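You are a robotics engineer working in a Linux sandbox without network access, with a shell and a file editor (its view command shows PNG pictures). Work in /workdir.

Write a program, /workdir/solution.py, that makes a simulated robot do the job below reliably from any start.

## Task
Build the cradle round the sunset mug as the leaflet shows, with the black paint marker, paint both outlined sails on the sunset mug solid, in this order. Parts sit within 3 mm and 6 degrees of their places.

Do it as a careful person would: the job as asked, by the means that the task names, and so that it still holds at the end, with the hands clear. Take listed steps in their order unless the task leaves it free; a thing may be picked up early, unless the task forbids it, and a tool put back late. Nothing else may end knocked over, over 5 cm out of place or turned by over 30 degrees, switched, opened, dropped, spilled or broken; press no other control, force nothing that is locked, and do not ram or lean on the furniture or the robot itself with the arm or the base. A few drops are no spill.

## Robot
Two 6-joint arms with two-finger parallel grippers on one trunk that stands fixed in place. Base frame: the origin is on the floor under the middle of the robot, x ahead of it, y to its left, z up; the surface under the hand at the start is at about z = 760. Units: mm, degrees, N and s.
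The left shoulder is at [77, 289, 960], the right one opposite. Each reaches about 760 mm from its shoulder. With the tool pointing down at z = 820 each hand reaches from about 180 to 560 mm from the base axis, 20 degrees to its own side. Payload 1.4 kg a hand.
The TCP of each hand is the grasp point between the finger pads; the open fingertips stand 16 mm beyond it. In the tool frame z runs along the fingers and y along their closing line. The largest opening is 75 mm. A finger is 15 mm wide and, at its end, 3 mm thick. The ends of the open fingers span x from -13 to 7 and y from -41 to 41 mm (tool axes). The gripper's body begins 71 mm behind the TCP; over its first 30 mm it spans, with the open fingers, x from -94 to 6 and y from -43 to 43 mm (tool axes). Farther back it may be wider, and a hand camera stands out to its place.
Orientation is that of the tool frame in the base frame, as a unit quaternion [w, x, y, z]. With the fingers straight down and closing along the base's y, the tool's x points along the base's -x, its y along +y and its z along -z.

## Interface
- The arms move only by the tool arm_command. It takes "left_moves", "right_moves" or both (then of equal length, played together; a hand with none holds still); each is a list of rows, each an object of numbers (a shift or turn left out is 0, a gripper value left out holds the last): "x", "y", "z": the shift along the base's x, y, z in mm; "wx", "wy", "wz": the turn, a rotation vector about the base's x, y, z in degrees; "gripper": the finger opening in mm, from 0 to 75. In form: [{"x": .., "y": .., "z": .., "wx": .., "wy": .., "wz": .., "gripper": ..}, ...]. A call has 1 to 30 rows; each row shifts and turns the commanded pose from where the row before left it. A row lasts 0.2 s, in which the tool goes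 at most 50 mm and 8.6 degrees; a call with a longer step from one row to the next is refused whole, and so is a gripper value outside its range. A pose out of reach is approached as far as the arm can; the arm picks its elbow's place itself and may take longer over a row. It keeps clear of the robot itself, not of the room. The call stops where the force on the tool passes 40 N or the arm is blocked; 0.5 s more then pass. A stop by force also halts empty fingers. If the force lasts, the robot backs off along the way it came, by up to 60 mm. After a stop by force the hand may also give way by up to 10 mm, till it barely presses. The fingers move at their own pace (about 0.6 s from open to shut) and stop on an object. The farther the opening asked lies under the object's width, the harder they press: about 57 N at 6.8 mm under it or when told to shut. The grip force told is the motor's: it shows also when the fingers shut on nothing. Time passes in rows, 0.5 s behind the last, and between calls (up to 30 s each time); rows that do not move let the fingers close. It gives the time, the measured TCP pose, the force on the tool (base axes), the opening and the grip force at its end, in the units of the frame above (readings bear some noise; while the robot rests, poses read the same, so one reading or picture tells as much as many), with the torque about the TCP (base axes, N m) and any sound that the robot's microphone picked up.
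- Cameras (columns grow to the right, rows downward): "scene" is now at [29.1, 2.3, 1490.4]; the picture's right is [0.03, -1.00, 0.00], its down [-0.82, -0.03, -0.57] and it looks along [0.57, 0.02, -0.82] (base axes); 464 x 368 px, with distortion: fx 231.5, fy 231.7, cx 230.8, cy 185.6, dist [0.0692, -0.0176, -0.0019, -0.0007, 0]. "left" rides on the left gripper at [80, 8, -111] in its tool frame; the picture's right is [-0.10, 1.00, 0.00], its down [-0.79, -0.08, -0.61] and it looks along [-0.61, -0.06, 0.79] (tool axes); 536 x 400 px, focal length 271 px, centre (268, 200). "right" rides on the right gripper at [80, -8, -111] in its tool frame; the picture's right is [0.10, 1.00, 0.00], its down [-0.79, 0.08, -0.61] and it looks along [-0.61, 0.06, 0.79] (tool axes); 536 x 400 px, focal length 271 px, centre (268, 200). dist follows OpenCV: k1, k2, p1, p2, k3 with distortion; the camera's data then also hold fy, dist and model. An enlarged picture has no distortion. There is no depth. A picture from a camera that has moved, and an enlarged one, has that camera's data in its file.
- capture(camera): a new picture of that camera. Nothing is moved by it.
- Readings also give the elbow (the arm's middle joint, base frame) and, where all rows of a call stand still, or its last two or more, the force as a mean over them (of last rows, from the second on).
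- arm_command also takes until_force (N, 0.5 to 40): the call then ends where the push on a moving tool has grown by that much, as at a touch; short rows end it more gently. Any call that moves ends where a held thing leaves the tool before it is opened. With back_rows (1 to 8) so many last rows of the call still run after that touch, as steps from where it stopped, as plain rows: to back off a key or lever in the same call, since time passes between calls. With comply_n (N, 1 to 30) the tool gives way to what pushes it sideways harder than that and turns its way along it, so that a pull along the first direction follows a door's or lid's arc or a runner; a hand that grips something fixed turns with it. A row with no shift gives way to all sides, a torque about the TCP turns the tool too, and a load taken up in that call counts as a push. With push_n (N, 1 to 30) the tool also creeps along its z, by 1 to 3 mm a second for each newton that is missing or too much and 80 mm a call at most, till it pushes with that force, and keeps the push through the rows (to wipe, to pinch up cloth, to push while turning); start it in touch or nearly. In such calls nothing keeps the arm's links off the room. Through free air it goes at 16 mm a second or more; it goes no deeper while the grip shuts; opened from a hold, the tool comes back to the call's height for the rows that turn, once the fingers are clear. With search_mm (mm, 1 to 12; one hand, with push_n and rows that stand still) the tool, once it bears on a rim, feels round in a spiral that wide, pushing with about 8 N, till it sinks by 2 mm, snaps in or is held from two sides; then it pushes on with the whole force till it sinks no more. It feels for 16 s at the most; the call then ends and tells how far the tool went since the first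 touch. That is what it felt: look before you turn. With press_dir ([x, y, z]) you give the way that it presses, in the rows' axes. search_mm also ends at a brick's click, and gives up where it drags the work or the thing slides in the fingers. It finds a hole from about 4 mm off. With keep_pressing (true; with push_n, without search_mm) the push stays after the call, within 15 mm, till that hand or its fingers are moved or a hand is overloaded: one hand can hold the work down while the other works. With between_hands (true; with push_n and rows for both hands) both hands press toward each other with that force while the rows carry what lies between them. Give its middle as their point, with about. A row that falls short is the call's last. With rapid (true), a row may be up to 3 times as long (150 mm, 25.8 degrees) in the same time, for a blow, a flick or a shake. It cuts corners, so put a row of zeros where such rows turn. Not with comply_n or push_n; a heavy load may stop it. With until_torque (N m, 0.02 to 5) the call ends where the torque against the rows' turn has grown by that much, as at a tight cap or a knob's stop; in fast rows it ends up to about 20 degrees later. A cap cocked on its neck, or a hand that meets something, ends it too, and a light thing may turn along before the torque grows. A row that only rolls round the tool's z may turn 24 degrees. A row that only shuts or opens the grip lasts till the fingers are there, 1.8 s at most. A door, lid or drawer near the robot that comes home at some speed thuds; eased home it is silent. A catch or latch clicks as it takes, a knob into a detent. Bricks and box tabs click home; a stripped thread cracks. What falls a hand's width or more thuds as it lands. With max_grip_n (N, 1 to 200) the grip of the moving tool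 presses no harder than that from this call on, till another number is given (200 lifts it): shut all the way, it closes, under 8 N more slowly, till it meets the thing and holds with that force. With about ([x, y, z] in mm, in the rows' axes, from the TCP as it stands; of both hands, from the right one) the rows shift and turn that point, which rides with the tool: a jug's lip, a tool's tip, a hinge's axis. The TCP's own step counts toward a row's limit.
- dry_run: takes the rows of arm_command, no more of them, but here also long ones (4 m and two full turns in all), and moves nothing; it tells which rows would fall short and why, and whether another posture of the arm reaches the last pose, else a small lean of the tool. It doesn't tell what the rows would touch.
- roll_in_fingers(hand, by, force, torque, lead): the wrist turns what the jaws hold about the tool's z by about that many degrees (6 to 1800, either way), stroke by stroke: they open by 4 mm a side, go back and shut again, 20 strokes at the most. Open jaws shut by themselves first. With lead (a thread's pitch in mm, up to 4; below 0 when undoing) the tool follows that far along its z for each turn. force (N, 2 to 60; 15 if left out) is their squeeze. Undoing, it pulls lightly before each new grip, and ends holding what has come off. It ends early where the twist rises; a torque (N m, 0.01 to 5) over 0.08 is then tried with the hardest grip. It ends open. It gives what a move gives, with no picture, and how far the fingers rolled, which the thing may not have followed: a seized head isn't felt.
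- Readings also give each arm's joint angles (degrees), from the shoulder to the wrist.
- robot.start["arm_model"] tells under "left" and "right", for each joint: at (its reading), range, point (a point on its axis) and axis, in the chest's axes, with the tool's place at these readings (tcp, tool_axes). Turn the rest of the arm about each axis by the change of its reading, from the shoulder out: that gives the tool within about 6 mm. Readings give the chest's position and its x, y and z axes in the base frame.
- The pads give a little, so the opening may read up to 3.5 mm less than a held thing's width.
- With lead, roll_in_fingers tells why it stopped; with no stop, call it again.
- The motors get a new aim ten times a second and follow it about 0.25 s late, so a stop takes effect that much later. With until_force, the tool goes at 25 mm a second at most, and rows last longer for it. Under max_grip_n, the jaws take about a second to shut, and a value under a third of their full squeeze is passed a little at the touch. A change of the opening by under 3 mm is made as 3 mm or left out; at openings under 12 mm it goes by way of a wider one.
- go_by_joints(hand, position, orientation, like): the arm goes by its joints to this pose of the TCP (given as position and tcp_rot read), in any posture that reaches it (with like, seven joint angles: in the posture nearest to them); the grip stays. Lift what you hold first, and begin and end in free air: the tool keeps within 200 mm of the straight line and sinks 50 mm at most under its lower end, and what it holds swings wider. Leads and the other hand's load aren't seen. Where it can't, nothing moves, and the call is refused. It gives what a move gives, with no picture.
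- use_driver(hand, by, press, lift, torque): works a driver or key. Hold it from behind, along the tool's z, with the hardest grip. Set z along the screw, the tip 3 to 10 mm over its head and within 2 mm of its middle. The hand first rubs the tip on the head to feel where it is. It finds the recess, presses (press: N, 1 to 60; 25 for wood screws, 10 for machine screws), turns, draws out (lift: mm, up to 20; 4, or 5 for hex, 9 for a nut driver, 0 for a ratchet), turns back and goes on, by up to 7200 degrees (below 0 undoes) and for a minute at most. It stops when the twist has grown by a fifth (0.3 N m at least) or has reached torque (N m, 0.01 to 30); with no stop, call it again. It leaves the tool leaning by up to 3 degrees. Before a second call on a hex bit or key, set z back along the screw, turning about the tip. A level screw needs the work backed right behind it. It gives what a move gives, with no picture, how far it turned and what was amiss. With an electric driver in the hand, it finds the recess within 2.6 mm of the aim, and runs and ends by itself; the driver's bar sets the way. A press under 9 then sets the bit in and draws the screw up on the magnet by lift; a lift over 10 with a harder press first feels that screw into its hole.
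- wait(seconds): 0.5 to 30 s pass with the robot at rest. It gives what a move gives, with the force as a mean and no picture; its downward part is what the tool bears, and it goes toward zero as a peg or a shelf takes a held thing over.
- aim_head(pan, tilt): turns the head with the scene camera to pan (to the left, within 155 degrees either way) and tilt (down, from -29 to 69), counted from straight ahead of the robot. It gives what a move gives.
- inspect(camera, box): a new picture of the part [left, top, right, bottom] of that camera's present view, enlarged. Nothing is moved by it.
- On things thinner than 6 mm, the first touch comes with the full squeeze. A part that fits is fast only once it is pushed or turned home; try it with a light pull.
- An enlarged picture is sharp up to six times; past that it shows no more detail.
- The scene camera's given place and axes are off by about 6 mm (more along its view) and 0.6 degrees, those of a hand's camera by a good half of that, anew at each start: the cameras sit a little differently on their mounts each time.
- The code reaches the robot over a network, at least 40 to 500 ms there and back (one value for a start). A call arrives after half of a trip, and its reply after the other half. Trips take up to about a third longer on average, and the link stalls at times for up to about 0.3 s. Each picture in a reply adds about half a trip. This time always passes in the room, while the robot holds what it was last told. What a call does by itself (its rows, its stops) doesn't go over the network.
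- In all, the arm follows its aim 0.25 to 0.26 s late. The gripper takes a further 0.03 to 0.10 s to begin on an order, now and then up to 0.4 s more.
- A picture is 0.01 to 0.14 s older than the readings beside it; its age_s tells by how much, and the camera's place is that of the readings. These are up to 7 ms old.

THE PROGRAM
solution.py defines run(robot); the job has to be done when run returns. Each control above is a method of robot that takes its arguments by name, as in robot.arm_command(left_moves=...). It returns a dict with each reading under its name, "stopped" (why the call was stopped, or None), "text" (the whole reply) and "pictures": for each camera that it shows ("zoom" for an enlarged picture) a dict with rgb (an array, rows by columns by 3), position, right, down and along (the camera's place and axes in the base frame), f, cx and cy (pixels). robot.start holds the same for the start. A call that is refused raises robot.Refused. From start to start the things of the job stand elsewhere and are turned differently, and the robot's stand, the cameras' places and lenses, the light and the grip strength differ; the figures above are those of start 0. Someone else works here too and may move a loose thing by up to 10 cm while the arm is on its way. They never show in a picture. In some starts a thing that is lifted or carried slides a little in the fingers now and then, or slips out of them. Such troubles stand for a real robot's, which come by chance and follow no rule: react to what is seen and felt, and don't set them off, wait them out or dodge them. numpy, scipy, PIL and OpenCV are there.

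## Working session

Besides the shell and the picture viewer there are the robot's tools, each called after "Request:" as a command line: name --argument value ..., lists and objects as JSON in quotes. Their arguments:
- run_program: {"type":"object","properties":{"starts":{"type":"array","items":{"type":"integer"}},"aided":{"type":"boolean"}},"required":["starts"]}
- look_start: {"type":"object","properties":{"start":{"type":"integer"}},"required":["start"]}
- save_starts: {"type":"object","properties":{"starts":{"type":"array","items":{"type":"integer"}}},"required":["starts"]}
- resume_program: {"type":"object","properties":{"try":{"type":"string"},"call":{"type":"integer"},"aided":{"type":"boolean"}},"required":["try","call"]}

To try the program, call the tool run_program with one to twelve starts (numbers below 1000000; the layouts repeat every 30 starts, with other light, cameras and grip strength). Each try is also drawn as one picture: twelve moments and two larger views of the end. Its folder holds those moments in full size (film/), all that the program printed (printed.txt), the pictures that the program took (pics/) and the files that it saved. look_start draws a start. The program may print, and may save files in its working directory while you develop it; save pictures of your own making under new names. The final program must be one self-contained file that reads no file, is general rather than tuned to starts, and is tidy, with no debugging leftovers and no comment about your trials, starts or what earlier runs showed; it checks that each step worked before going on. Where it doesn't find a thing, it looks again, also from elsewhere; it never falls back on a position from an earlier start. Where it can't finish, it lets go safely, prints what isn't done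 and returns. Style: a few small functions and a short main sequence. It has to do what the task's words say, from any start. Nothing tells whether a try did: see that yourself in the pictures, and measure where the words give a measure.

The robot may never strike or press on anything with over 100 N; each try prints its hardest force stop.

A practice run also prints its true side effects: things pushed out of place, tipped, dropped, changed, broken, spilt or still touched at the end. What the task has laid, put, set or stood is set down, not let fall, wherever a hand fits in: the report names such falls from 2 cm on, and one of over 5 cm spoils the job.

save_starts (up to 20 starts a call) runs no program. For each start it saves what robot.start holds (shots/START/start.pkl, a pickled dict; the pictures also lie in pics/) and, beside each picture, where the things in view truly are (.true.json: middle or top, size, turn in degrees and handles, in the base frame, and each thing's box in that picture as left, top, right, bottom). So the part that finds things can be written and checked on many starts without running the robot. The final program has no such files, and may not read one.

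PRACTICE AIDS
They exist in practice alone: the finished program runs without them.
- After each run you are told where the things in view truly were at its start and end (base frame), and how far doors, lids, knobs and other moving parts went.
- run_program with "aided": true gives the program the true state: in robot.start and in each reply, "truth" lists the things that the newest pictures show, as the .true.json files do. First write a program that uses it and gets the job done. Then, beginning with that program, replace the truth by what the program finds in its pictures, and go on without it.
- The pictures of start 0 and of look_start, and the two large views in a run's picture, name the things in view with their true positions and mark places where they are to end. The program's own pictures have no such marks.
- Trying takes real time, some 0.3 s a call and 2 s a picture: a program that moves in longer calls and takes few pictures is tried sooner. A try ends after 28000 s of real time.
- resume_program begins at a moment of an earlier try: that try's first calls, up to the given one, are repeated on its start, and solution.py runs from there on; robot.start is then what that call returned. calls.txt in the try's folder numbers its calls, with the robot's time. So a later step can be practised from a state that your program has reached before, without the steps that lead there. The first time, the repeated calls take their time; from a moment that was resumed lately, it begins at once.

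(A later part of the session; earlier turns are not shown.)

```bash
cd /workdir; cat src/s4_arm.py src/s5_bench.py
```

```text
# ---------------------------------------------------------------- arms

LINKS = [((0, 0, 0), "z", 0), ((20, 0, 0), "y", 0), ((0, 0, 264), "y", -90), ((245, 0, 60), "y", 0),
         ((74, 0, 0), "z", 0), ((0, 0, 0), "x", 0)]
JOINT_LOW, JOINT_HIGH = np.array([(-110, -80, 30, -82, -68, -113), (110, 110, 168, 84, 68, 113)])
GIVE = np.degrees(1 / np.array([80e3, 80e3, 80e3, 10e3, 10e3, 10e3]))  # degrees per N mm
BACKLASH = np.array([.17, 0, 0, 0, 0, 0])
RUN_UP = np.array([.9, .7, .7, .7, 1.5, 1.5])
FINGER_POINTS, WRIST_POINTS = Shape([(FINGER, "black")]).skin(11), WRIST.skin(24)
Leg = namedtuple("Leg", "joints pace push", defaults=(25, np.zeros(3)))


def hand_points(opening):
    finger = FINGER_POINTS + (0, opening / 2, 0)
    return np.vstack([finger, finger * (1, -1, 1), WRIST_POINTS])


def pointing(point, bearing, tilt=0, roll=0):
    """The tool at point, turned from straight down by tilt toward bearing."""
    return shift(point) @ turn("zyzy", bearing, -tilt, roll, 180)


def rows_between(A, B, **extra):
    step = gap(B, A)
    count = int(max(norm(step[:3]) / 49, norm(step[3:]) / 8.5)) + 1
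    return [dict(zip(("x", "y", "z", "wx", "wy", "wz"), (step / count).tolist()), **extra)] * count


def kalman(doubt, H, noise, surprise):
    """The change of a state that a surprising measurement calls for; shrinks its covariance in place."""
    gain = doubt @ H.T @ inv(H @ doubt @ H.T + np.diag(np.square(noise)))
    doubt -= gain @ H @ doubt
    return gain @ surprise


def solve_joints(T, mount):
    x, y, z = (T[..., :3, k] for k in range(3))
    wrist = spot(T) - 166.3 * z - 44 * x - mount
    out = unit(wrist * (1, 1, 0))
    across = np.cross(Z, out)
    pitch = np.arctan2(-z[..., 2], (z * out).sum(-1))
    r, h = (wrist * out).sum(-1) - 20 - 74 * np.cos(pitch), wrist[..., 2] + 74 * np.sin(pitch)
    upper, lower, span = 264, np.hypot(245, 60), np.hypot(r, h)
    bend = np.arccos(np.clip((span ** 2 - upper ** 2 - lower ** 2) / (2 * upper * lower), -1, 1))
    shoulder = np.arctan2(r, h) - np.arctan2(lower * np.sin(bend), upper + lower * np.cos(bend))
    elbow = bend + np.arctan2(60, 245)
    return np.degrees(np.stack([np.arctan2(out[..., 1], out[..., 0]), shoulder, elbow, pitch - shoulder - elbow + np.pi / 2,
                                np.arcsin((z * across).sum(-1).clip(-1, 1)),
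                                np.arctan2((x * across).sum(-1), (y * across).sum(-1))], -1))


class Arm:
    """One soft arm. It learns how far its shoulder and joints are from their readings (offset, zero)."""

    def __init__(self, robot, side):
        self.robot, self.side = robot, side
        self.shoulder = np.array([60, 300 * SIDE[side], 960])
        self.offset = self.calibrated_offset = np.zeros(3)
        self.zero, self.held, self.picked_at = np.zeros(6), None, None
        self.doubt = np.diag(np.square([8, 8, 4, .5, .6, .8, 2.5, 2.5, 2.5]))
        self.note(robot.start)
        self.friction, self.lean = np.array([.37, .55, .5, .35, .4, .4]), np.zeros(6)
        self.aim, self.drift = self.reading, np.zeros(6)
        self.unsure = np.diag(np.square([5, 5, 5, .6, .6, .6, .1, .2, .2, .15, .15, .15]))
        self.lens = robot.start["pictures"][side]
        self.camera = inv(self.reading) @ picture_view(self.lens).pose
        tips, _ = fit(fingers(self.opening + .5, FINGER[3:]), np.eye(4), picture_view(self.lens, self.camera), 6, (3, 3, 3, .1, .1, .1))
        self.camera = inv(tips) @ self.camera

    def note(self, reply):
        self.reading = shift(reply[self.side + "_position"])
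        self.reading[:3, :3] = Rotation.from_quat(np.roll(reply[self.side + "_tcp_rot"], -1)).as_matrix()
        self.opening, self.squeeze = reply[self.side + "_gripper_width"], reply[self.side + "_grip_force"]

    @property
    def pose(self):
        return self.pose_at(solve_joints(self.reading, self.shoulder) - BACKLASH * self.lean)

    def bearing(self, point):
        return np.degrees(np.arctan2(*(point - self.shoulder)[1::-1]))

    def joints(self, poses):
        return solve_joints(poses, self.shoulder + self.offset) - self.zero

    def chain(self, joints):
        """The reading at these joint angles, and each joint's place and axis."""
        T, places, axes = shift(self.shoulder), [], []
        for (link, axis, zero), angle in zip(LINKS, joints):
            T = T @ shift(link) @ turn(axis, angle + zero)
            places.append(spot(T))
            axes.append(T[:3, "xyz".index(axis)])
        return T @ shift(166.3, 0, -44) @ turn("y", 90), np.array(places), np.array(axes)

    def pose_at(self, joints):
        return shift(self.offset) @ self.chain(joints + self.zero)[0]

    def jacobian(self, joints, point):
        _, places, axes = self.chain(joints)
        return np.c_[np.radians(np.cross(axes, point - places)), axes].T

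    def calibrate(self, seen, known):
        """Updates offset and zero so that what the hand's camera has seen lies where it is known to be."""
        riding = inv(self.pose) @ seen
        H = np.c_[np.eye(6, 3), self.jacobian(self.joints(self.pose), spot(seen))]
        self.doubt += np.diag(np.square([1.5, 1.5, .8] + [.03] * 3 + [.1] * 3))
        self.zero = self.zero + kalman(self.doubt, H, [.1] * 3 + [.25] * 3, gap(known, seen))[3:]
        self.offset = self.calibrated_offset = self.offset + spot(known) - spot(self.pose @ riding)

    def strain(self, poses):
        """How awkward the poses are; infinite out of reach."""
        q = self.joints(poses)
        spare = np.minimum(q - JOINT_LOW, JOINT_HIGH - q)
        return np.where(spare.min(-1) > 0, np.exp(-spare.clip(0) / 8).sum(-1) + 3 * (1 + poses[..., 2, 2]), np.inf)

    def steps(self, a, b, pace):
        apart = gap(self.chain(a)[0], self.chain(b)[0])
        return int(max(norm(apart[:3]), 6 * norm(apart[3:]), 6 * abs(a - b).max()) / pace) + 2

    def send(self, rows):
        for k in range(0, len(rows), 30):
            reply = self.robot.arm_command(**{self.side + "_moves": rows[k:k + 30]})
            self.note(reply)
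            if reply["stopped"] or "short by" in reply["text"]:
                self.aim, self.drift = self.reading, np.zeros(6)
                raise Setback(f"the {self.side} arm {reply['stopped'] or 'fell short'}")

    def command_for(self, joints, push, laden):
        """The pose to ask for so that the arm gets to these joints against friction, its load and a push."""
        T, places, axes = self.chain(joints)
        torque = np.cross(spot(T) - places, push)
        if self.held and laden:
            torque += np.cross(spot(T @ self.held.pose) - places, self.held.kind.weight * Z)
        aim = nudge(self.chain(joints + self.lean * self.friction + GIVE * (torque * axes).sum(1))[0], self.drift)
        return self.chain(solve_joints(aim, self.shoulder).clip(JOINT_LOW - 2, JOINT_HIGH + 2))[0]

    def follow(self, *legs, laden=True, **gripper):
        at, push, rows = self.joints(self.pose), np.zeros(3), []
        for leg in legs:
            start, more = at, []
            for share in np.sin(np.linspace(0, np.pi / 2, self.steps(start, leg.joints, leg.pace) + 1)[1:]) ** 2:
                last, at = at, start + share * (leg.joints - start)
                self.lean = np.clip(self.lean + (at - last) / .1, -1, 1)
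                aim = self.command_for(at, push + min(1, 3 * share) * (leg.push - push), laden)
                more += rows_between(self.aim, aim, **gripper)
                self.aim = aim
            if len(rows) + len(more) > 30:
                self.send(rows)
                rows = []
            rows, push = rows + more, leg.push
        self.send(rows)

    def learn(self, wanted):
        """Updates drift and friction from where a move through free air came to rest."""
        H = np.c_[inv(self.jacobian(wanted, spot(self.reading))), np.diag(self.lean)]
        self.unsure += np.diag(np.square([.4, .4, .4, .04, .04, .04] + [.03] * 6))
        change = kalman(self.unsure, H, [.08, .15, .2, .2, .15, .2], (wanted - self.joints(self.pose)).clip(-2, 2))
        self.drift, self.friction = self.drift + change[:6], (self.friction + change[6:]).clip(0, 1.5)

    def go(self, *poses, pace=8, **gripper):
        self.follow(*(Leg(self.joints(T), pace) for T in poses), **gripper)

    def press(self, pose, push):
        """Changes the command straight to one that pushes so at this pose."""
        last, self.aim = self.aim, self.command_for(self.joints(pose), push, True)
        self.send(rows_between(last, self.aim))

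    def run_up(self, hover, goal):
        """Legs to goal by way of hover on which no joint turns back, so that friction acts alike each time."""
        a, b = self.joints(hover), self.joints(goal)
        return [Leg(a - RUN_UP * np.where(b - a < -.25, -1, 1) * np.where(abs(b - a) < .25, (1, 1, 1, 1, -1, 1), 1), 8), Leg(a, 6), Leg(b, 3)]

    def grip(self, opening):
        self.send([{"gripper": float(opening)}, {"x": 0}])

    def hiders(self):
        """What the hand itself puts into its camera's view."""
        return [Thing(fingers(self.opening), self.pose)]

    def look(self, points, margin):
        """A picture of these points with a margin round them, enlarged as far as that allows."""
        camera = self.pose @ self.camera
        picture = enlarge(self.robot, self.side, self.lens, apply(inv(camera), points), margin)
        return picture_view(picture, camera, self.lens)


# ---------------------------------------------------------------- the table and what is on it

FLAT = (9, 9, .001, .001, .001, 9)


def table_map(views):
    """Joins enlarged pictures into one that looks straight down, with 1 mm pixels on the table."""
    eye = views[0].eye
    y, x = np.meshgrid(np.arange(600, -600, -1.), np.arange(840, 195, -1.))
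    total, weight = np.zeros(x.shape + (3,)) + 1e-3, np.zeros(x.shape + (1,)) + 1e-3
    for view in views:
        uv = view.project(np.dstack([x, y, 0 * x + TABLE]))
        share = np.minimum(uv, np.array(view.image.shape[1::-1]) - 1 - uv).min(2, keepdims=True).clip(0, 30)
        total, weight = total + share * sample(view.image, uv), weight + share
    return View(total / weight, frame(-X, -Z, eye), eye[2] - TABLE, (600 - eye[1], 840 - eye[0]))


def possible_turns(kind):
    """The ways a kind can rest, or lean on something."""
    leans = [turn(axis, a) for axis in "xy" for a in range(20, 180, 20)] if kind in (REST, PAD) else []
    return [yaw @ T for T in kind.rests + leans for yaw in yaws(15 if kind.radius < 50 else 5)]


class Bench:
    """Where things are, as the head camera sees them."""

    def __init__(self, robot):
        self.robot, self.view, self.clutter, self.decoys = robot, None, [], []
        self.things = [Thing(kind, shift(500, 0, TABLE), lost=True)
                       for kind in (BASE, BOARD, MUG, PEG, PEG, PEG, VEE, VEE, REST, PAD, MARKER)]

    def the(self, kind):
        return next(t for t in self.things if t.kind is kind)

    def but(self, *left_out):
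        return [t for t in self.things if not t.lost and t not in left_out]

    def seats(self, kind):
        return [self.the(step.host).pose @ step.place for step in LEAFLET if step.kind is kind]

    def obstacles(self, *left_out):
        return self.but(*left_out) + self.clutter + [Thing(PLATE, np.eye(4))]

    def survey(self):
        """Pictures the whole table anew and finds everything in it."""
        lens = self.robot.capture(camera="scene")["pictures"]["scene"]
        back = inv(picture_view(lens).pose)
        tiles = [apply(back, rect(325, 400, (x, y, TABLE))) for x in (355, 680) for y in (-400, 0, 400)]
        self.take_stock(table_map([picture_view(enlarge(self.robot, "scene", lens, tile, 20)) for tile in tiles]))

    def take_stock(self, view):
        self.view = view
        for thing in sorted(self.things, key=lambda t: not t.lost):
            if thing.lost or not self.recheck(thing):
                thing.lost, thing.seat = True, None
                self.search(thing)
        if not self.clutter and len(self.but()) == len(self.things):
            self.find_clutter()

    def put(self, thing, pose):
        """Notes a new pose; what sits in the base goes with it."""
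        for rider in self.things if thing.kind is BASE else ():
            if rider.seat:
                rider.pose = pose @ inv(thing.pose) @ rider.pose
        thing.pose, thing.lost = pose, False

    def recheck(self, thing):
        """Whether a thing still lies about where it did; less is asked of the cradle, where one part hides another."""
        pose, hits = fit(thing.kind, thing.pose, self.view, 5, FLAT, self.but(thing))
        if hits.mean() > .55 and not thing.seat:
            self.put(thing, pose)
        built = thing.seat or thing.kind is BASE and any(t.seat for t in self.things)
        hidden = len(hits) < .5 * len(shown_outline(thing.kind, pose, self.view.eye, 4.5, []))
        return hidden or hits.mean() > (.3 if built else .55)

    def rested(self, kind, T, ray):
        """The pose on this ray of the head camera at which the shape just touches what is under it."""
        for place in self.seats(kind):
            there = moved_to(T, self.view.eye + ray * (place[2, 3] - self.view.eye[2]) / ray[2])
            if norm(spot(there) - spot(place)) < 14 and norm(abs(T[2, :3]) - abs(place[2, :3])) < .25:
                return there
        slabs = [t for t in self.but() if t.kind in (BASE, BOARD) and kind.radius < 70]
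        for height in range(24):
            level = TABLE + height - apply(T, kind.corners)[:, 2].min() + T[2, 3]
            T = moved_to(T, self.view.eye + ray * (level - self.view.eye[2]) / ray[2])
            inside = [(apply(inv(s.pose) @ T, kind.points), s.kind.solids[0].corners.max(0)) for s in slabs]
            if not any((abs(p) < top - (3, 3, .4)).all(1).any() for p, top in inside):
                break
        return T

    def unlikely(self, thing, place):
        """Counts against places far from where a thing was or belongs, and those where a hand did not find it."""
        homes = [thing.pose] + [self.the(BOARD).pose @ shift(PAD_SOCKET * X)] * (thing.kind is PAD)
        return min(norm(place - spot(T)) for T in homes) / 1500 + sum(.15 for t, p in self.decoys if t is thing and norm(p - place) < 30)

    def likely_places(self, thing, others):
        """The middles of the patches that have about this thing's paints and size."""
        view, kind = self.view, thing.kind
        mask = sum(view.paint(p) * (1 - .6 * view.cover(others, p, 3)) for p in kind.paints if p != "white")
        mask = cv2.resize(mask, None, fx=.25, fy=.25, interpolation=cv2.INTER_AREA)
        size = np.median(kind.high - kind.low) / 10 + 1
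        blobs = cv2.GaussianBlur(mask, (0, 0), size) - .7 * cv2.GaussianBlur(mask, (0, 0), 2 * size)
        v, u = np.nonzero((blobs == cv2.dilate(blobs, disc(int(size) + 1))) & (blobs > .04))
        places = view.on_level(np.c_[u, v] * 4 + 1.5, TABLE + 20)
        return places[np.argsort([self.unlikely(thing, p) for p in places] - blobs[v, u])[:6]]

    def settle(self, thing, T, doubt=FLAT):
        """Fits a thing near this pose; the score is the share of its edges found, less if it cuts into another."""
        kind, others = thing.kind, self.but(thing)
        T, hits = max((fit(kind, T, self.view, slack + kind.radius / 12, doubt, others) for slack in (3, 9)), key=lambda f: f[1].mean())
        cuts = any(kind.distance(apply(inv(T) @ t.pose, t.kind.points)).min() < -4 for t in others if t.kind.radius < 50)
        return T, hits.mean() - .4 * cuts

    def search(self, thing):
        """Looks for a lost thing in all the ways it can rest."""
        kind, others, best = thing.kind, self.but(thing) + self.clutter, (.4, None)
        turns = np.array(possible_turns(kind) + self.seats(kind))
        for place in self.likely_places(thing, others):
            scores, rays = match_paints(kind, turns, self.view, place, .6 * kind.radius, others)
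            scores -= .07 * (abs(turns[:, 2, :3]).max(1) < .99)
            for k in best_distinct(kind, turns, scores - .31, 7):
                score = scores[k] - self.unlikely(thing, place)
                if score + .5 > best[0]:
                    T, edges = self.settle(thing, self.rested(kind, turns[k], rays[k]))
                    best = max(best, (score + .5 * edges, T), key=lambda b: b[0])
        if best[1] is not None:
            self.put(thing, best[1])

    def find_clutter(self):
        """Everything else on the table, as upright prisms."""
        view = self.view
        shade = cv2.GaussianBlur((view.tones[2] * 100 + 200).clip(0, 200).astype(np.uint8), (0, 0), .8)
        mask = (cv2.Canny(shade, 14, 30, L2gradient=True) > 0) | (view.paint("white") < .5)
        mask = cv2.morphologyEx(mask * (1 - view.cover(self.things, grow=10)), cv2.MORPH_CLOSE, disc(11))
        ground = view.on_level(np.dstack(np.meshgrid(*map(range, mask.shape[::-1]))), TABLE)
        shadows = view.cover(self.things, grow=22)
        for height in (14, 58):
            foot = cv2.morphologyEx(mask & sample(mask, view.project(ground + .8 * height * Z)), cv2.MORPH_OPEN, disc(height // 4 + 1))
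            for contour in cv2.findContours(foot, cv2.RETR_EXTERNAL, cv2.CHAIN_APPROX_SIMPLE)[0]:
                rim = cv2.approxPolyDP(cv2.convexHull(contour), 1, True)[:, 0]
                if len(rim) > 2 and not shadows[tuple(rim.mean(0).astype(int)[::-1])]:
                    rim = view.on_level(rim, TABLE)
                    self.clutter.append(Thing(Shape([([rim, rim + height * Z], "any")]), np.eye(4)))
```

```bash
cd /workdir; cat src/s6_plan.py src/s7_skills.py
```

```text
# ---------------------------------------------------------------- planning

Plan = namedtuple("Plan", "cost arm thing grip put final")
HOVER, SET_DOWN_COST = 14, 3
MARKER_PLACE, SPARE_PLACES = (330, -510), [(310, 0), (330, 300)]
WORK_REACH = 330
BASE_MARKS = np.vstack([rect(146, 170, 22 * Z), ring(80, 22 * Z, 4)])


def room(poses, points, obstacles, enough=30):
    """For each pose, how far each of its points is from the nearest obstacle."""
    placed = (points @ poses[:, :3, :3].transpose(0, 2, 1) + spot(poses)[:, None]).reshape(-1, 3)
    free = np.full(len(placed), float(enough))
    low, high = placed.min(0) - enough, placed.max(0) + enough
    for other in obstacles:
        if (other.corners.max(0) > low).all() and (other.corners.min(0) < high).all():
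            free = np.minimum(free, other.kind.distance(apply(inv(other.pose), placed), enough))
    return free.reshape(len(poses), -1)


def heights(poses, points):
    return poses[:, 2, :3] @ points.T + poses[:, 2, 3:] - TABLE


def tool_costs(arm, poses, openings, obstacles, thin=1):
    """Strain plus a cost for being cramped; infinite where the hand would hit something."""
    costs, openings = arm.strain(poses).ravel(), np.broadcast_to(openings, poses.shape[:-2]).ravel()
    flat = poses.reshape(-1, 4, 4)
    for opening in np.unique(openings):
        points = hand_points(min(opening, 75))
        play = np.minimum(.03 * norm(points - (0, 0, 16), axis=1), 6)
        index = np.flatnonzero((costs < 4) & (openings == opening))
        for part in np.array_split(index, 1 + len(index) // 1500):
            free = (heights(flat[part], points) - play + np.where(points[:, 2] > 0, 8, 2)).min(1)
            free[heights(flat[part], np.array([(-5.5, 0, 16), (6.5, 0, 16)])).min(1) < -2.5] = -1
            if (free > 0).any():
                around = (room(flat[part[free > 0]], points[::thin], obstacles, 20) - play[::thin]).min(1)
                free[free > 0] = np.minimum(free[free > 0] + 3, around)
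            costs[part] += np.where(free > 0, 2.5 * np.exp(-free.clip(0) / 3), np.inf)
    return np.where(arm.strain(flat) < 4, costs, np.inf).reshape(poses.shape[:-2])


def grip_costs(arms, kind, tools, obstacles, way_out=35 * Z, thin=1):
    """For each row of tool poses, one for each grip of a kind: their costs with the first arm, then with the next."""
    return np.hstack([tool_costs(arm, tools, kind.grips.width + 12, obstacles, thin) + kind.grips.cost / 2 +
                      arm.strain(shift(way_out) @ tools) / 9 for arm in arms])


def blindness(cameras, mark, things):
    """For each pose of a hand's camera, whether it fails to see the mark."""
    q = np.einsum("nij,ni->nj", cameras[:, :3, :3], mark - spot(cameras))
    blind = (abs(q[:, :2]) > q[:, 2:] * (.95, .7)).any(1)
    for thing in things:
        blind |= thing.kind.hides(apply(inv(thing.pose), mark), apply(inv(thing.pose), spot(cameras)), 0)
    return blind


def seat_costs(arms, bench, thing, step):
    """The cost of seating a thing with each hold, and the pose it would then get. Only the last arm seats."""
    kind, base = thing.kind, bench.the(BASE)
    places = bench.the(step.host).pose @ step.place @ kind.twins
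    tools = places[:, None] @ kind.grips.hold
    costs = grip_costs(arms[-1:], kind, tools, bench.obstacles(thing), base.pose[:3, :3] @ step.away + (step.depth + HOVER + 10) * Z)
    possible, others = np.isfinite(costs), bench.but(thing, base)
    cameras = tools[possible] @ arms[-1].camera
    costs[possible] += blindness(cameras, spot(places[0]), others)
    for mark in apply(base.pose, BASE_MARKS):
        costs[possible] += .25 * blindness(cameras, mark, others + [Thing(kind, places[0])])
    costs = np.pad(costs, ((0, 0), (costs.shape[1], 0)), constant_values=np.inf)
    return 2 * costs.min(0), places[costs.argmin(0)]


def free_spot(bench, thing, liked):
    """A clear place on the table near the liked one."""
    spots = np.array([shift(x, y, TABLE + 5) for x in range(270, 520, 20) for y in range(-540, 460, 20)])
    free = room(spots, np.zeros((1, 3)), bench.obstacles(thing), 70 + thing.kind.radius)[:, 0]
    return spot(spots[np.argmax(free - .3 * norm(spot(spots)[:, :2] - liked, axis=1))]) - 5 * Z


def resting_poses(bench, thing):
    """Poses in which a thing can be set down."""
    kind = thing.kind
    places = [free_spot(bench, thing, liked) for liked in ([MARKER_PLACE] if kind is MARKER else SPARE_PLACES)]
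    return np.array([shift(place - apply(rest, kind.corners)[:, 2].min() * Z) @ yaw @ rest
                     for place, rest, yaw in product(places, kind.rests, yaws(120 if kind is PEG else 30))])


def plan_move(arms, bench, thing, final_costs, places, first=None, by_table=True, direct=True):
    """The first pick and put of the cheapest way to get a thing into a hold with a finite final cost."""
    kind, grips, obstacles = thing.kind, thing.kind.grips, bench.obstacles(thing)
    picks = grip_costs(arms, kind, (thing.pose @ kind.twins)[:, None] @ grips.pick, obstacles)
    picks += np.repeat([0 if first in (None, arm) else SET_DOWN_COST for arm in arms], len(grips.pick))
    onward, final = final_costs, np.full(len(final_costs), direct)
    if by_table and not (direct and (picks + final_costs).min() < SET_DOWN_COST + final_costs.min() + 1):
        rests = resting_poses(bench, thing)[:, None] @ kind.twins
        puts, repicks = (np.array([grip_costs(arms, kind, poses[:, None] @ tools, obstacles, thin=4) for poses in rests])
                         for tools in (grips.hold, grips.pick))
        for _ in range(4):
            by_rest = puts.min(1) + SET_DOWN_COST + (repicks.min(1) + onward).min(1, keepdims=True)
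            onward = np.minimum(final_costs, by_rest.min(0))
        final &= final_costs <= onward
        onward, rest = np.where(final, final_costs, by_rest.min(0)), by_rest.argmin(0)
        places = np.where(final[:, None, None], places, rests[rest, puts.argmin(1)[rest, range(len(rest))]])
    twin, hold = np.unravel_index((picks + onward).argmin(), picks.shape)
    hand, k = divmod(hold, len(grips.pick))
    grip = Grip(kind.twins[twin] @ grips.pick[k], kind.twins[twin] @ grips.hold[k], grips.width[k], grips.cost[k])
    return Plan(picks[twin, hold] + onward[hold], arms[hand], thing, grip, places[hold] @ inv(kind.twins[twin]), final[hold])


def raised(arm, joints, height):
    """Joint angles that put the tool higher: straight up where the arm can, else by its shoulder."""
    higher = shift(height * Z) @ arm.pose_at(joints)
    if np.isfinite(arm.strain(higher)):
        return arm.joints(higher)
    return joints - (0, np.degrees(height / norm(spot(higher) - arm.shoulder)), 0, 0, 0, 0)


def spare_room(arm, route, points, obstacles):
    """By how much a route keeps more than a safe distance; near its ends it need not beat them."""
    poses = np.array([arm.pose_at(q) for a, b in zip(route, route[1:]) for q in np.linspace(a, b, arm.steps(a, b, 14))])
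    free = np.minimum(room(poses, points, obstacles, 20), heights(poses, points)).min(1)
    wanted = [free[end] - 1 + .12 * norm(spot(poses) - spot(poses[end]), axis=1) - 2 for end in (0, -1)]
    return (free - np.minimum(14, np.minimum(*wanted))).min()


def travel(arm, bench, goal, **gripper):
    """Goes to a pose on the lowest route that is clear of everything."""
    start, end = arm.joints(arm.pose), arm.joints(goal)
    points = hand_points(max(arm.opening, gripper.get("gripper", 0)))
    if arm.held:
        points = np.vstack([points, apply(arm.held.pose, arm.held.kind.points)])
    best = (-6, None)
    for up, down in sorted(product((0, 25, 55, 90, 130, 170), repeat=2), key=lambda lifts: sum(lifts) + max(lifts)):
        route = [start] + [raised(arm, q, lift) for q, lift in ((start, up), (end, down)) if lift] + [end]
        best = max(best, (spare_room(arm, route, points, bench.obstacles()), route), key=lambda b: b[0])
        if best[0] > 0:
            break
    if best[1] is None:
        raise Setback(f"no clear way for the {arm.side} hand")
    arm.follow(*(Leg(q, 18 if arm.held else 28) for q in best[1][1:]), **gripper)
    arm.learn(end)


def work_place(arm, bearing):
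    """A pose of the base in which the arm reaches all seats: the mug will lie across its reach."""
    return shift(*arm.shoulder[:2], TABLE) @ turn("z", bearing) @ shift(WORK_REACH * X) @ turn("z", 90)


def drag_route(arm, bench, tool, turning):
    """Poses through which the base turns into a clear work place, or the end of one stroke toward it."""
    base, obstacles = bench.the(BASE), bench.obstacles(bench.the(BASE))
    points = np.vstack([BASE.points, apply(tool, hand_points(10)[::4])])
    bearings = np.arange(-20, 21, 2)
    ends = np.array([work_place(arm, b) for b in bearings])
    end = ends[np.argmax(room(ends, points, obstacles, 60).min(1) - abs(bearings))]
    end, best = end if turning else moved_to(base.pose, spot(end) + 30 * X), (0, None)
    for aside in range(-60, 61, 15):
        via = shift(aside * Y) @ between(base.pose, end, 2)[0]
        poses = np.array(between(base.pose, via, 14) + between(via, end, 14))
        if np.isfinite(arm.strain(poses @ tool)).all():
            free = room(poses, points, obstacles, 45).min(1)
            stroke = poses[abs(norm(spot(poses) - spot(base.pose), axis=1) - 70).argmin()]
            best = max(best, (free.min() + free.mean() / 3 - abs(aside) / 20, [via, end] if turning else [stroke]), key=lambda b: b[0])
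    if best[1] is None:
        raise Setback("no clear way for the cradle base")
    return best[1]


# ---------------------------------------------------------------- looking with a hand

def park(arm, bench):
    """Takes a hand out of the head camera's view, and the other's way."""
    pose = pointing((200, 560 * SIDE[arm.side], 1000), 60 * SIDE[arm.side], 10)
    if norm(gap(arm.pose, pose)) > 40:
        travel(arm, bench, pose)


def view_from_above(arm, bench, thing, marks=()):
    """Takes the open hand to where its camera sees the thing best, and the marks if it can."""
    target, size = spot(thing.pose), thing.kind.radius
    poses = np.array([pointing(target, arm.bearing(target), tilt, roll) @ shift(.15 * size + .6 * far, 0, -75 - size - far)
                      for tilt, roll, far in product((0, 12, 25, 37, 50), (0, -40, 40, -80, 80), (0, 60, 150))])
    costs = tool_costs(arm, poses, 75, bench.obstacles()) + norm(spot(poses) - target, axis=1) / 80
    costs += sum(.3 * blindness(poses @ arm.camera, mark, bench.but(bench.the(BASE))) for mark in marks) ** 2
    shown = np.array([len(shown_outline(thing.kind, thing.pose, spot(T @ arm.camera), 3, bench.but(thing))) for T in poses])
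    if not np.isfinite(costs).any():
        raise Setback(f"the {thing.kind.name} is out of the {arm.side} hand's reach")
    travel(arm, bench, poses[np.argmin(costs - 3 * shown / (shown.max() + 1))], gripper=75)


def anchor(arm, thing, seen):
    """Makes arm and thing agree. The hand sees better how a small thing is turned, the head the base."""
    if thing.kind is BASE:
        arm.calibrate(seen, thing.pose)
    else:
        arm.offset = arm.offset + spot(thing.pose) - spot(seen)
        thing.pose = moved_to(seen, spot(thing.pose))


def examine(arm, bench, thing):
    """Finds just how a thing lies, from the hand's picture and the head's together."""
    kind, others = thing.kind, bench.but(thing)
    turns = np.array([turn("z", a) @ thing.pose for a in range(-9, 10, 3)] + possible_turns(kind) * (kind not in (BASE, MUG)))
    arm.offset = arm.calibrated_offset
    view_from_above(arm, bench, thing)
    near = arm.look(thing.corners, 40 if kind is BASE else 30)
    #D _Dev.view = near; SNAP('e', (arm, thing))
    far_scores, far_rays = match_paints(kind, turns, bench.view, spot(thing.pose), 15, others)
    near_scores, near_rays = match_paints(kind, turns, near, spot(thing.pose), 16 + kind.radius / 4, others)
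    found = []
    for k in best_distinct(kind, turns, (far_scores + near_scores) * (near_scores > .3), 8):
        T = bench.rested(kind, turns[k], far_rays[k])
        seen = moved_to(T, near.eye + near_rays[k] * norm(spot(T) - near.eye))
        tilt = 4 if kind.radius < 50 else 2
        share, seen = best_fit(kind, seen, near, (3, 3, 4, tilt, tilt, 5), others + arm.hiders(), tries=15)
        T, far_score = bench.settle(thing, moved_to(seen, spot(T)), (9, 9, .01, .5, .5, 1))
        paints = sum(match_paints(kind, [P], view, spot(P), 1, others)[0][0] for P, view in ((seen, near), (T, bench.view)))
        if share > .48:
            found.append((paints + share + .5 * far_score, T, seen))
    if not found:
        thing.lost = True
        bench.decoys.append((thing, spot(thing.pose)))
        raise Setback(f"the {kind.name} is not where it was")
    _, T, seen = max(found, key=lambda f: f[0])
    if kind is not BASE:
        ray = unit(spot(T) - bench.view.eye)
        T = bench.rested(kind, T, ray)
        rise = seen[2, 3] - T[2, 3]
        thing.pose = shift(ray * rise / ray[2] * (rise > 8)) @ T
    anchor(arm, thing, seen)


def refit(arm, bench, thing, doubt, axes=None):
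    """The pose at which a new picture from the hand shows a thing that is about where it is thought to be."""
    others = bench.but(thing) + arm.hiders()
    if arm.held and arm.held.kind is not thing.kind:
        others.append(Thing(arm.held.kind, arm.pose @ arm.held.pose))
    share, pose = best_fit(thing.kind, thing.pose, arm.look(thing.corners, 14), doubt, others, axes)
    if share < .42:
        raise Setback(f"the {thing.kind.name} is not seen where it should be")
    return pose


def sight(arm, bench, thing):
    tilt, yaw = (.6, 1) if thing.kind is BASE else (1, 3) if thing.kind in (PEG, MARKER, MUG) else (2, 3)
    anchor(arm, thing, refit(arm, bench, thing, (3, 3, 2, tilt, tilt, yaw)))


def gauge(arm, bench):
    """Measures how the held thing sits between the fingers, unless something hides it."""
    held = Thing(arm.held.kind, arm.pose @ arm.held.pose)
    if not blindness((arm.pose @ arm.camera)[None], spot(held.pose), bench.but())[0]:
        doubt = (4, 1.5, 3, 7, 7, 7) if held.kind is MUG else (3, .5, 3, 1, 6, 1)
        arm.held.pose = inv(arm.pose) @ refit(arm, bench, held, doubt, arm.pose)


# ---------------------------------------------------------------- picking and placing

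def over_table(tool, opening):
    """The tool drawn back along its fingers till their tips clear the table."""
    tips = np.array(list(product((-5.5, 6.5), (-opening / 2 - 2, opening / 2 + 2), [16])))
    return tool @ shift(0, 0, max(0, .5 - heights(tool[None], tips).min()) / tool[2, 2])


def grasp(arm, bench, thing, tool, width):
    """Closes the fingers on a thing; tool is the hand's pose in the thing's frame."""
    opening = min(width + 16, 75)
    back = shift(12 * Z - 16 * (thing.pose @ tool)[:3, 2])
    arm.grip(opening)
    travel(arm, bench, back @ thing.pose @ tool)
    sight(arm, bench, thing)
    goal, trim = over_table(thing.pose @ tool, opening), np.zeros(3)
    for _ in range(4):
        arm.follow(*arm.run_up(shift(trim) @ back @ goal, shift(trim) @ goal))
        miss = spot(arm.pose) - spot(goal)
        #D LOG('   miss', miss, 'over', goal[2, 3] - (thing.pose @ tool)[2, 3], 'F', _Dev.last[arm.side + '_wrist_force'])
        if norm(miss * (1, 1, .7)) < 2:
            break
        trim = np.maximum(trim - .8 * miss.clip(-3, 3), (-9, -9, -3))
    if norm(miss) < 5:
        if over_table(shift(-2 * Z) @ goal, opening)[2, 3] > goal[2, 3] - 1.9:
            arm.grip(width + 4)
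            arm.follow(Leg(arm.joints(shift(-2 * Z) @ over_table(thing.pose @ tool, width + 4)), 3, -1.5 * Z))
        with suppress(Setback):  # the jolt of closing on a heavy thing may stop the call
            arm.grip(0)
    if not width - 4.5 < arm.opening < width + 3.5:
        let_go(arm)
        raise Setback(f"the fingers missed the {thing.kind.name}")


def pick(arm, bench, thing, grip):
    grasp(arm, bench, thing, grip.pick, grip.width)
    felt = inv(arm.pose) @ thing.pose @ grip.pick
    arm.held, thing.lost, thing.seat = Thing(thing.kind, shift(spot(felt) * (1, 0, 1)) @ inv(grip.hold)), True, None
    arm.picked_at = arm.pose
    arm.go(shift(32 * Z) @ arm.pose, pace=4)
    gauge(arm, bench)


def let_go(arm, away=np.zeros(3)):
    """Eases off, opens a little and draws back."""
    arm.lean *= 0
    arm.follow(Leg(arm.joints(arm.pose)), laden=False)
    arm.held = None
    arm.grip(min(arm.opening + 12, 75))
    clear = shift(12 * Z - 14 * arm.pose[:3, 2] + .2 * away) @ arm.pose
    arm.go(clear, shift(12 * Z + .8 * away) @ clear, pace=5)


def set_down(arm, bench, thing, tool):
    travel(arm, bench, shift(20 * Z) @ tool)
    arm.follow(Leg(arm.joints(tool), 3), Leg(arm.joints(shift(-3 * Z) @ tool), 3, -(1 + thing.kind.weight / 2) * Z))
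    thing.pose = arm.pose @ arm.held.pose
    let_go(arm)


def carry_to(arm, bench, thing, place):
    """Sets the held thing down on the table at this pose."""
    travel(arm, bench, shift(22 * Z) @ place @ inv(arm.held.pose))
    gauge(arm, bench)
    set_down(arm, bench, thing, nearest_twin(thing.kind, place, arm.pose @ arm.held.pose) @ inv(arm.held.pose))


def nearest_twin(kind, place, pose):
    """Of the poses that look like place, the one turned least from pose."""
    twins = kind.twins if kind not in (PEG, MARKER) else np.array([T @ yaw for T in kind.twins[[0, -1]] for yaw in yaws(1)])
    return place @ twins[((place @ twins)[:, :3, :3] * pose[:3, :3]).sum((1, 2)).argmax()]


def aim_at_seat(arm, bench, step):
    """Looks at the base and at what takes the part, and gives the part's place."""
    sight(arm, bench, bench.the(BASE))
    host = bench.the(step.host)
    if host.kind is not BASE:
        host.pose = bench.seats(host.kind)[0]
        host.pose = refit(arm, bench, host, (.8, .8, .2, .6, .6, 1))
    return host.pose @ step.place


def insert(arm, bench, step, away):
    """Lands the held part lightly, sees how far off it is and tries again, till it sinks into its seat."""
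    trim, depth = np.zeros(6), step.depth
    place = aim_at_seat(arm, bench, step)
    gauge(arm, bench)
    for attempt in range(16):
        place = nearest_twin(step.kind, place, arm.pose @ arm.held.pose)
        asked, held = shift(ring(.15 * attempt, 0, 16)[7 * attempt % 16] * (attempt > 3)) @ place, arm.held.pose
        over = shift((depth + 1) * Z) @ nudge(asked, trim) @ inv(held)
        landing = arm.joints(shift(-4 * Z) @ over)
        arm.follow(*arm.run_up(shift(away / 4 + (HOVER - 4) * Z) @ over, over), Leg(landing, 3), Leg(landing, 3, -1.5 * Z))
        trim -= .8 * gap(arm.pose @ held, asked).clip(-4, 4) * (1, 1, 0, 0, 0, 1)
        seen = aim_at_seat(arm, bench, step)
        gauge(arm, bench)
        off = gap(arm.pose @ arm.held.pose, nearest_twin(step.kind, seen, place))
        #D LOG('  insert', attempt, 'off', off, 'trim', trim)
        if off[2] < depth - 3.5 and norm(off[:2]) < 4 if depth else abs(off[:3] @ place[:3, 2]) < .5 + .2 * attempt:
            return arm.follow(Leg(arm.joints(shift(-(max(off[2], 0) + 1) * Z) @ arm.pose), 2, -3 * Z))
        place = seen
    raise Setback(f"the {step.kind.name} does not go into its seat")


def check_seat(arm, bench, thing, step):
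    """Looks at how a part sits."""
    arm.offset = arm.calibrated_offset
    view_from_above(arm, bench, thing, apply(bench.the(BASE).pose, BASE_MARKS))
    place = aim_at_seat(arm, bench, step)
    thing.pose, thing.seat = nearest_twin(thing.kind, place, thing.pose), None
    thing.pose = refit(arm, bench, thing, (2, 2, 1, 3, 3, 3))
    off = gap(thing.pose, nearest_twin(thing.kind, place, thing.pose))
    #D LOG('  sits', off)
    if norm(off[:3]) > step.play or norm(off[3:]) > 5.5:
        raise Setback(f"the {thing.kind.name} does not sit right")
    thing.seat = step


def seat(arm, bench, thing, step, place):
    """Puts the held part into its seat and lets go."""
    away, arm.offset = bench.the(BASE).pose[:3, :3] @ step.away, arm.calibrated_offset
    travel(arm, bench, shift(away + (step.depth + HOVER + 4) * Z) @ place @ inv(arm.held.pose))
    insert(arm, bench, step, away)
    thing.pose, thing.lost = arm.pose @ arm.held.pose, False
    let_go(arm, away * (1, 1, 0))
    check_seat(arm, bench, thing, step)


def mug_shift(bench):
    """How far the mug lies from its place, along its axis."""
    return (inv(bench.the(BASE).pose) @ bench.the(MUG).pose)[0, 3]


def push_mug(arm, bench, side):
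    """Pushes low on one end of the mug with shut fingers, harder and harder till it has slid to its place."""
    base, mug = bench.the(BASE), bench.the(MUG)
    way = -side * base.pose[:3, 0]
    touch = base.pose @ shift(mug_shift(bench) + 57 * side, 7, 57) @ frame(side * Y, -Z) @ turn("y", 12)
    arm.grip(0)
    travel(arm, bench, shift(30 * Z - 22 * way) @ touch)
    arm.go(shift(-12 * way) @ touch, touch, pace=3)
    force = 1
    while force < 7 and side * mug_shift(bench) > .4:
        force += np.clip(.12 * side * mug_shift(bench), .15, .4)
        arm.press(touch, force * way)
        sight(arm, bench, base)
        mug.pose = refit(arm, bench, mug, (2, 2, .3, .5, .5, .5))
        #D LOG('  push', force, mug_shift(bench), gap(arm.pose, touch))
    arm.go(shift(-12 * way) @ touch, shift(30 * Z - 22 * way) @ touch, pace=4)


def centre_mug(arm, bench):
    """Sees to it that the mug leaves room for the end pegs that are still missing."""
    mug = bench.the(MUG)
    for _ in range(4):
        check_seat(arm, bench, mug, mug.seat)
        side = np.sign(mug_shift(bench))
        if abs(mug_shift(bench)) < 1.1 or any(t.seat and side * t.seat.away[0] > 0 for t in bench.things):
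            return
        push_mug(arm, bench, side)


def take(arms, bench, thing, plan_for):
    """Looks closely at a thing and picks it up; sets it down again unless the hold is final. Gives the plan."""
    arm, plan = None, plan_for(thing)
    for _ in range(2):
        if plan.arm is not arm:
            arm = plan.arm
            park(arms[arm is arms[0]], bench)
            examine(arm, bench, thing)
            plan = plan_for(thing, first=arm)
    if plan.arm is not arm or not np.isfinite(plan.cost):
        raise Setback(f"no way to take hold of the {thing.kind.name}")
    #D LOG('PICK', _nm(thing), arm.side, 'cost', plan.cost, 'w', plan.grip.width, 'gc', plan.grip.cost, 'final', plan.final, spot(thing.pose), 'tilt', np.degrees(np.arccos(-(thing.pose @ plan.grip.pick)[2, 2])), 'at', spot(plan.grip.pick).round(), 'q', arm.joints(thing.pose @ plan.grip.pick).round(), 'put', spot(plan.put))
    pick(arm, bench, thing, plan.grip)
    if not plan.final:
        carry_to(arm, bench, thing, plan.put)
    return plan


def put_aside(arm, bench):
    """Sets down what the hand holds: at a clear place if it can, else where it came from."""
    thing = next(t for t in bench.things if t.kind is arm.held.kind and t.lost)
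    places = np.vstack(resting_poses(bench, thing)[:, None] @ thing.kind.twins)
    costs = tool_costs(arm, shift(2 * Z) @ places @ inv(arm.held.pose), arm.opening + 12, bench.obstacles())
    if np.isfinite(costs).any():
        with suppress(Setback):
            gauge(arm, bench)
            carry_to(arm, bench, thing, places[costs.argmin()])
    if arm.held:
        set_down(arm, bench, thing, arm.picked_at)


def in_sight(bench, kind):
    things = [t for t in bench.but() if t.kind is kind and not t.seat]
    if not things or bench.the(BASE).lost:
        raise Setback(f"no {(BASE if things else kind).name} in sight")
    return things


def add_part(arms, bench):
    """Makes one move toward the leaflet's next step; tells whether the cradle was complete."""
    step = next((s for s in LEAFLET if not any(t.seat is s for t in bench.things)), None)
    if step is None:
        return True
    for thing in in_sight(bench, step.kind):
        if norm(spot(thing.pose) - spot(bench.the(step.host).pose @ step.place)) < 2 * step.play:
            with suppress(Setback):
                return check_seat(arms[1], bench, thing, step)
    if step.away[0]:
        centre_mug(arms[1], bench)

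    def plan_for(thing, **options):
        return plan_move(arms, bench, thing, *seat_costs(arms, bench, thing, step), **options)

    def bother(thing):
        return min(plan_for(thing, by_table=False).cost, 30) + norm(spot(thing.pose) - spot(bench.the(BASE).pose)) / 25

    plan = take(arms, bench, min(in_sight(bench, step.kind), key=bother), plan_for)
    if plan.final:
        seat(plan.arm, bench, plan.thing, step, plan.put)


def drag(arm, base, route):
    tool, force = inv(base.pose) @ arm.pose, np.zeros(3)
    for goal in route:
        for _ in range(4):
            way = between(base.pose, goal, int(norm(gap(goal, base.pose)) / 110) + 1)
            arm.follow(*(Leg(arm.joints(T @ tool), 12, force) for T in way))
            base.pose = arm.pose @ inv(tool)
            short = (spot(goal @ tool) - spot(arm.pose)) * (1, 1, 0)
            #D LOG('  drag', short, force, gap(base.pose, goal), arm.opening)
            if norm(short) < 14:
                break
            force = (force + .12 * short).clip(-8, 8)
    let_go(arm)
    base.pose = shift(*spot(base.pose)[:2], TABLE) @ turn("z", gap(base.pose, np.eye(4))[5])


def fetch_base(arms, bench):
    """Draws the base near by its edge, or turns it to the work place by its middle; tells whether it was there."""
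    arm, base = arms[1], in_sight(bench, BASE)[0]
    place = work_place(arm, np.clip(arm.bearing(spot(base.pose)), -25, 25))
    off = gap(base.pose, place)
    if norm(off[:2]) < 25 and abs(off[5]) < 8 or any(t.seat for t in bench.things):
        return True
    examine(arm, bench, base)
    near = norm(off[:2]) < 130
    tools = np.array([base.pose, place][:1 + near])[:, None] @ BASE.grips.pick
    k = np.where((BASE.grips.width > 20) == near, grip_costs([arm], BASE, tools, bench.obstacles(base), 45 * Z).sum(0), np.inf).argmin()
    route = drag_route(arm, bench, BASE.grips.pick[k], near)
    grasp(arm, bench, base, BASE.grips.pick[k], BASE.grips.width[k])
    drag(arm, base, route)


def take_marker(arms, bench, direct):
    """Moves toward holding the marker nib first, in view of the hand's camera; tells whether it is so held."""
    nib = inv(MARKER.grips.hold)[:, :3, 2]
    costs = np.where((nib[:, 0] > 0) & (nib[:, 2] > .4), 20 * abs(nib[:, 2] - .5), np.inf)

    def plan_for(thing, **options):
        return plan_move(arms[1:], bench, thing, costs, MARKER.grips.hold, direct=direct, **options)

    return take(arms, bench, in_sight(bench, MARKER)[0], plan_for).final
```

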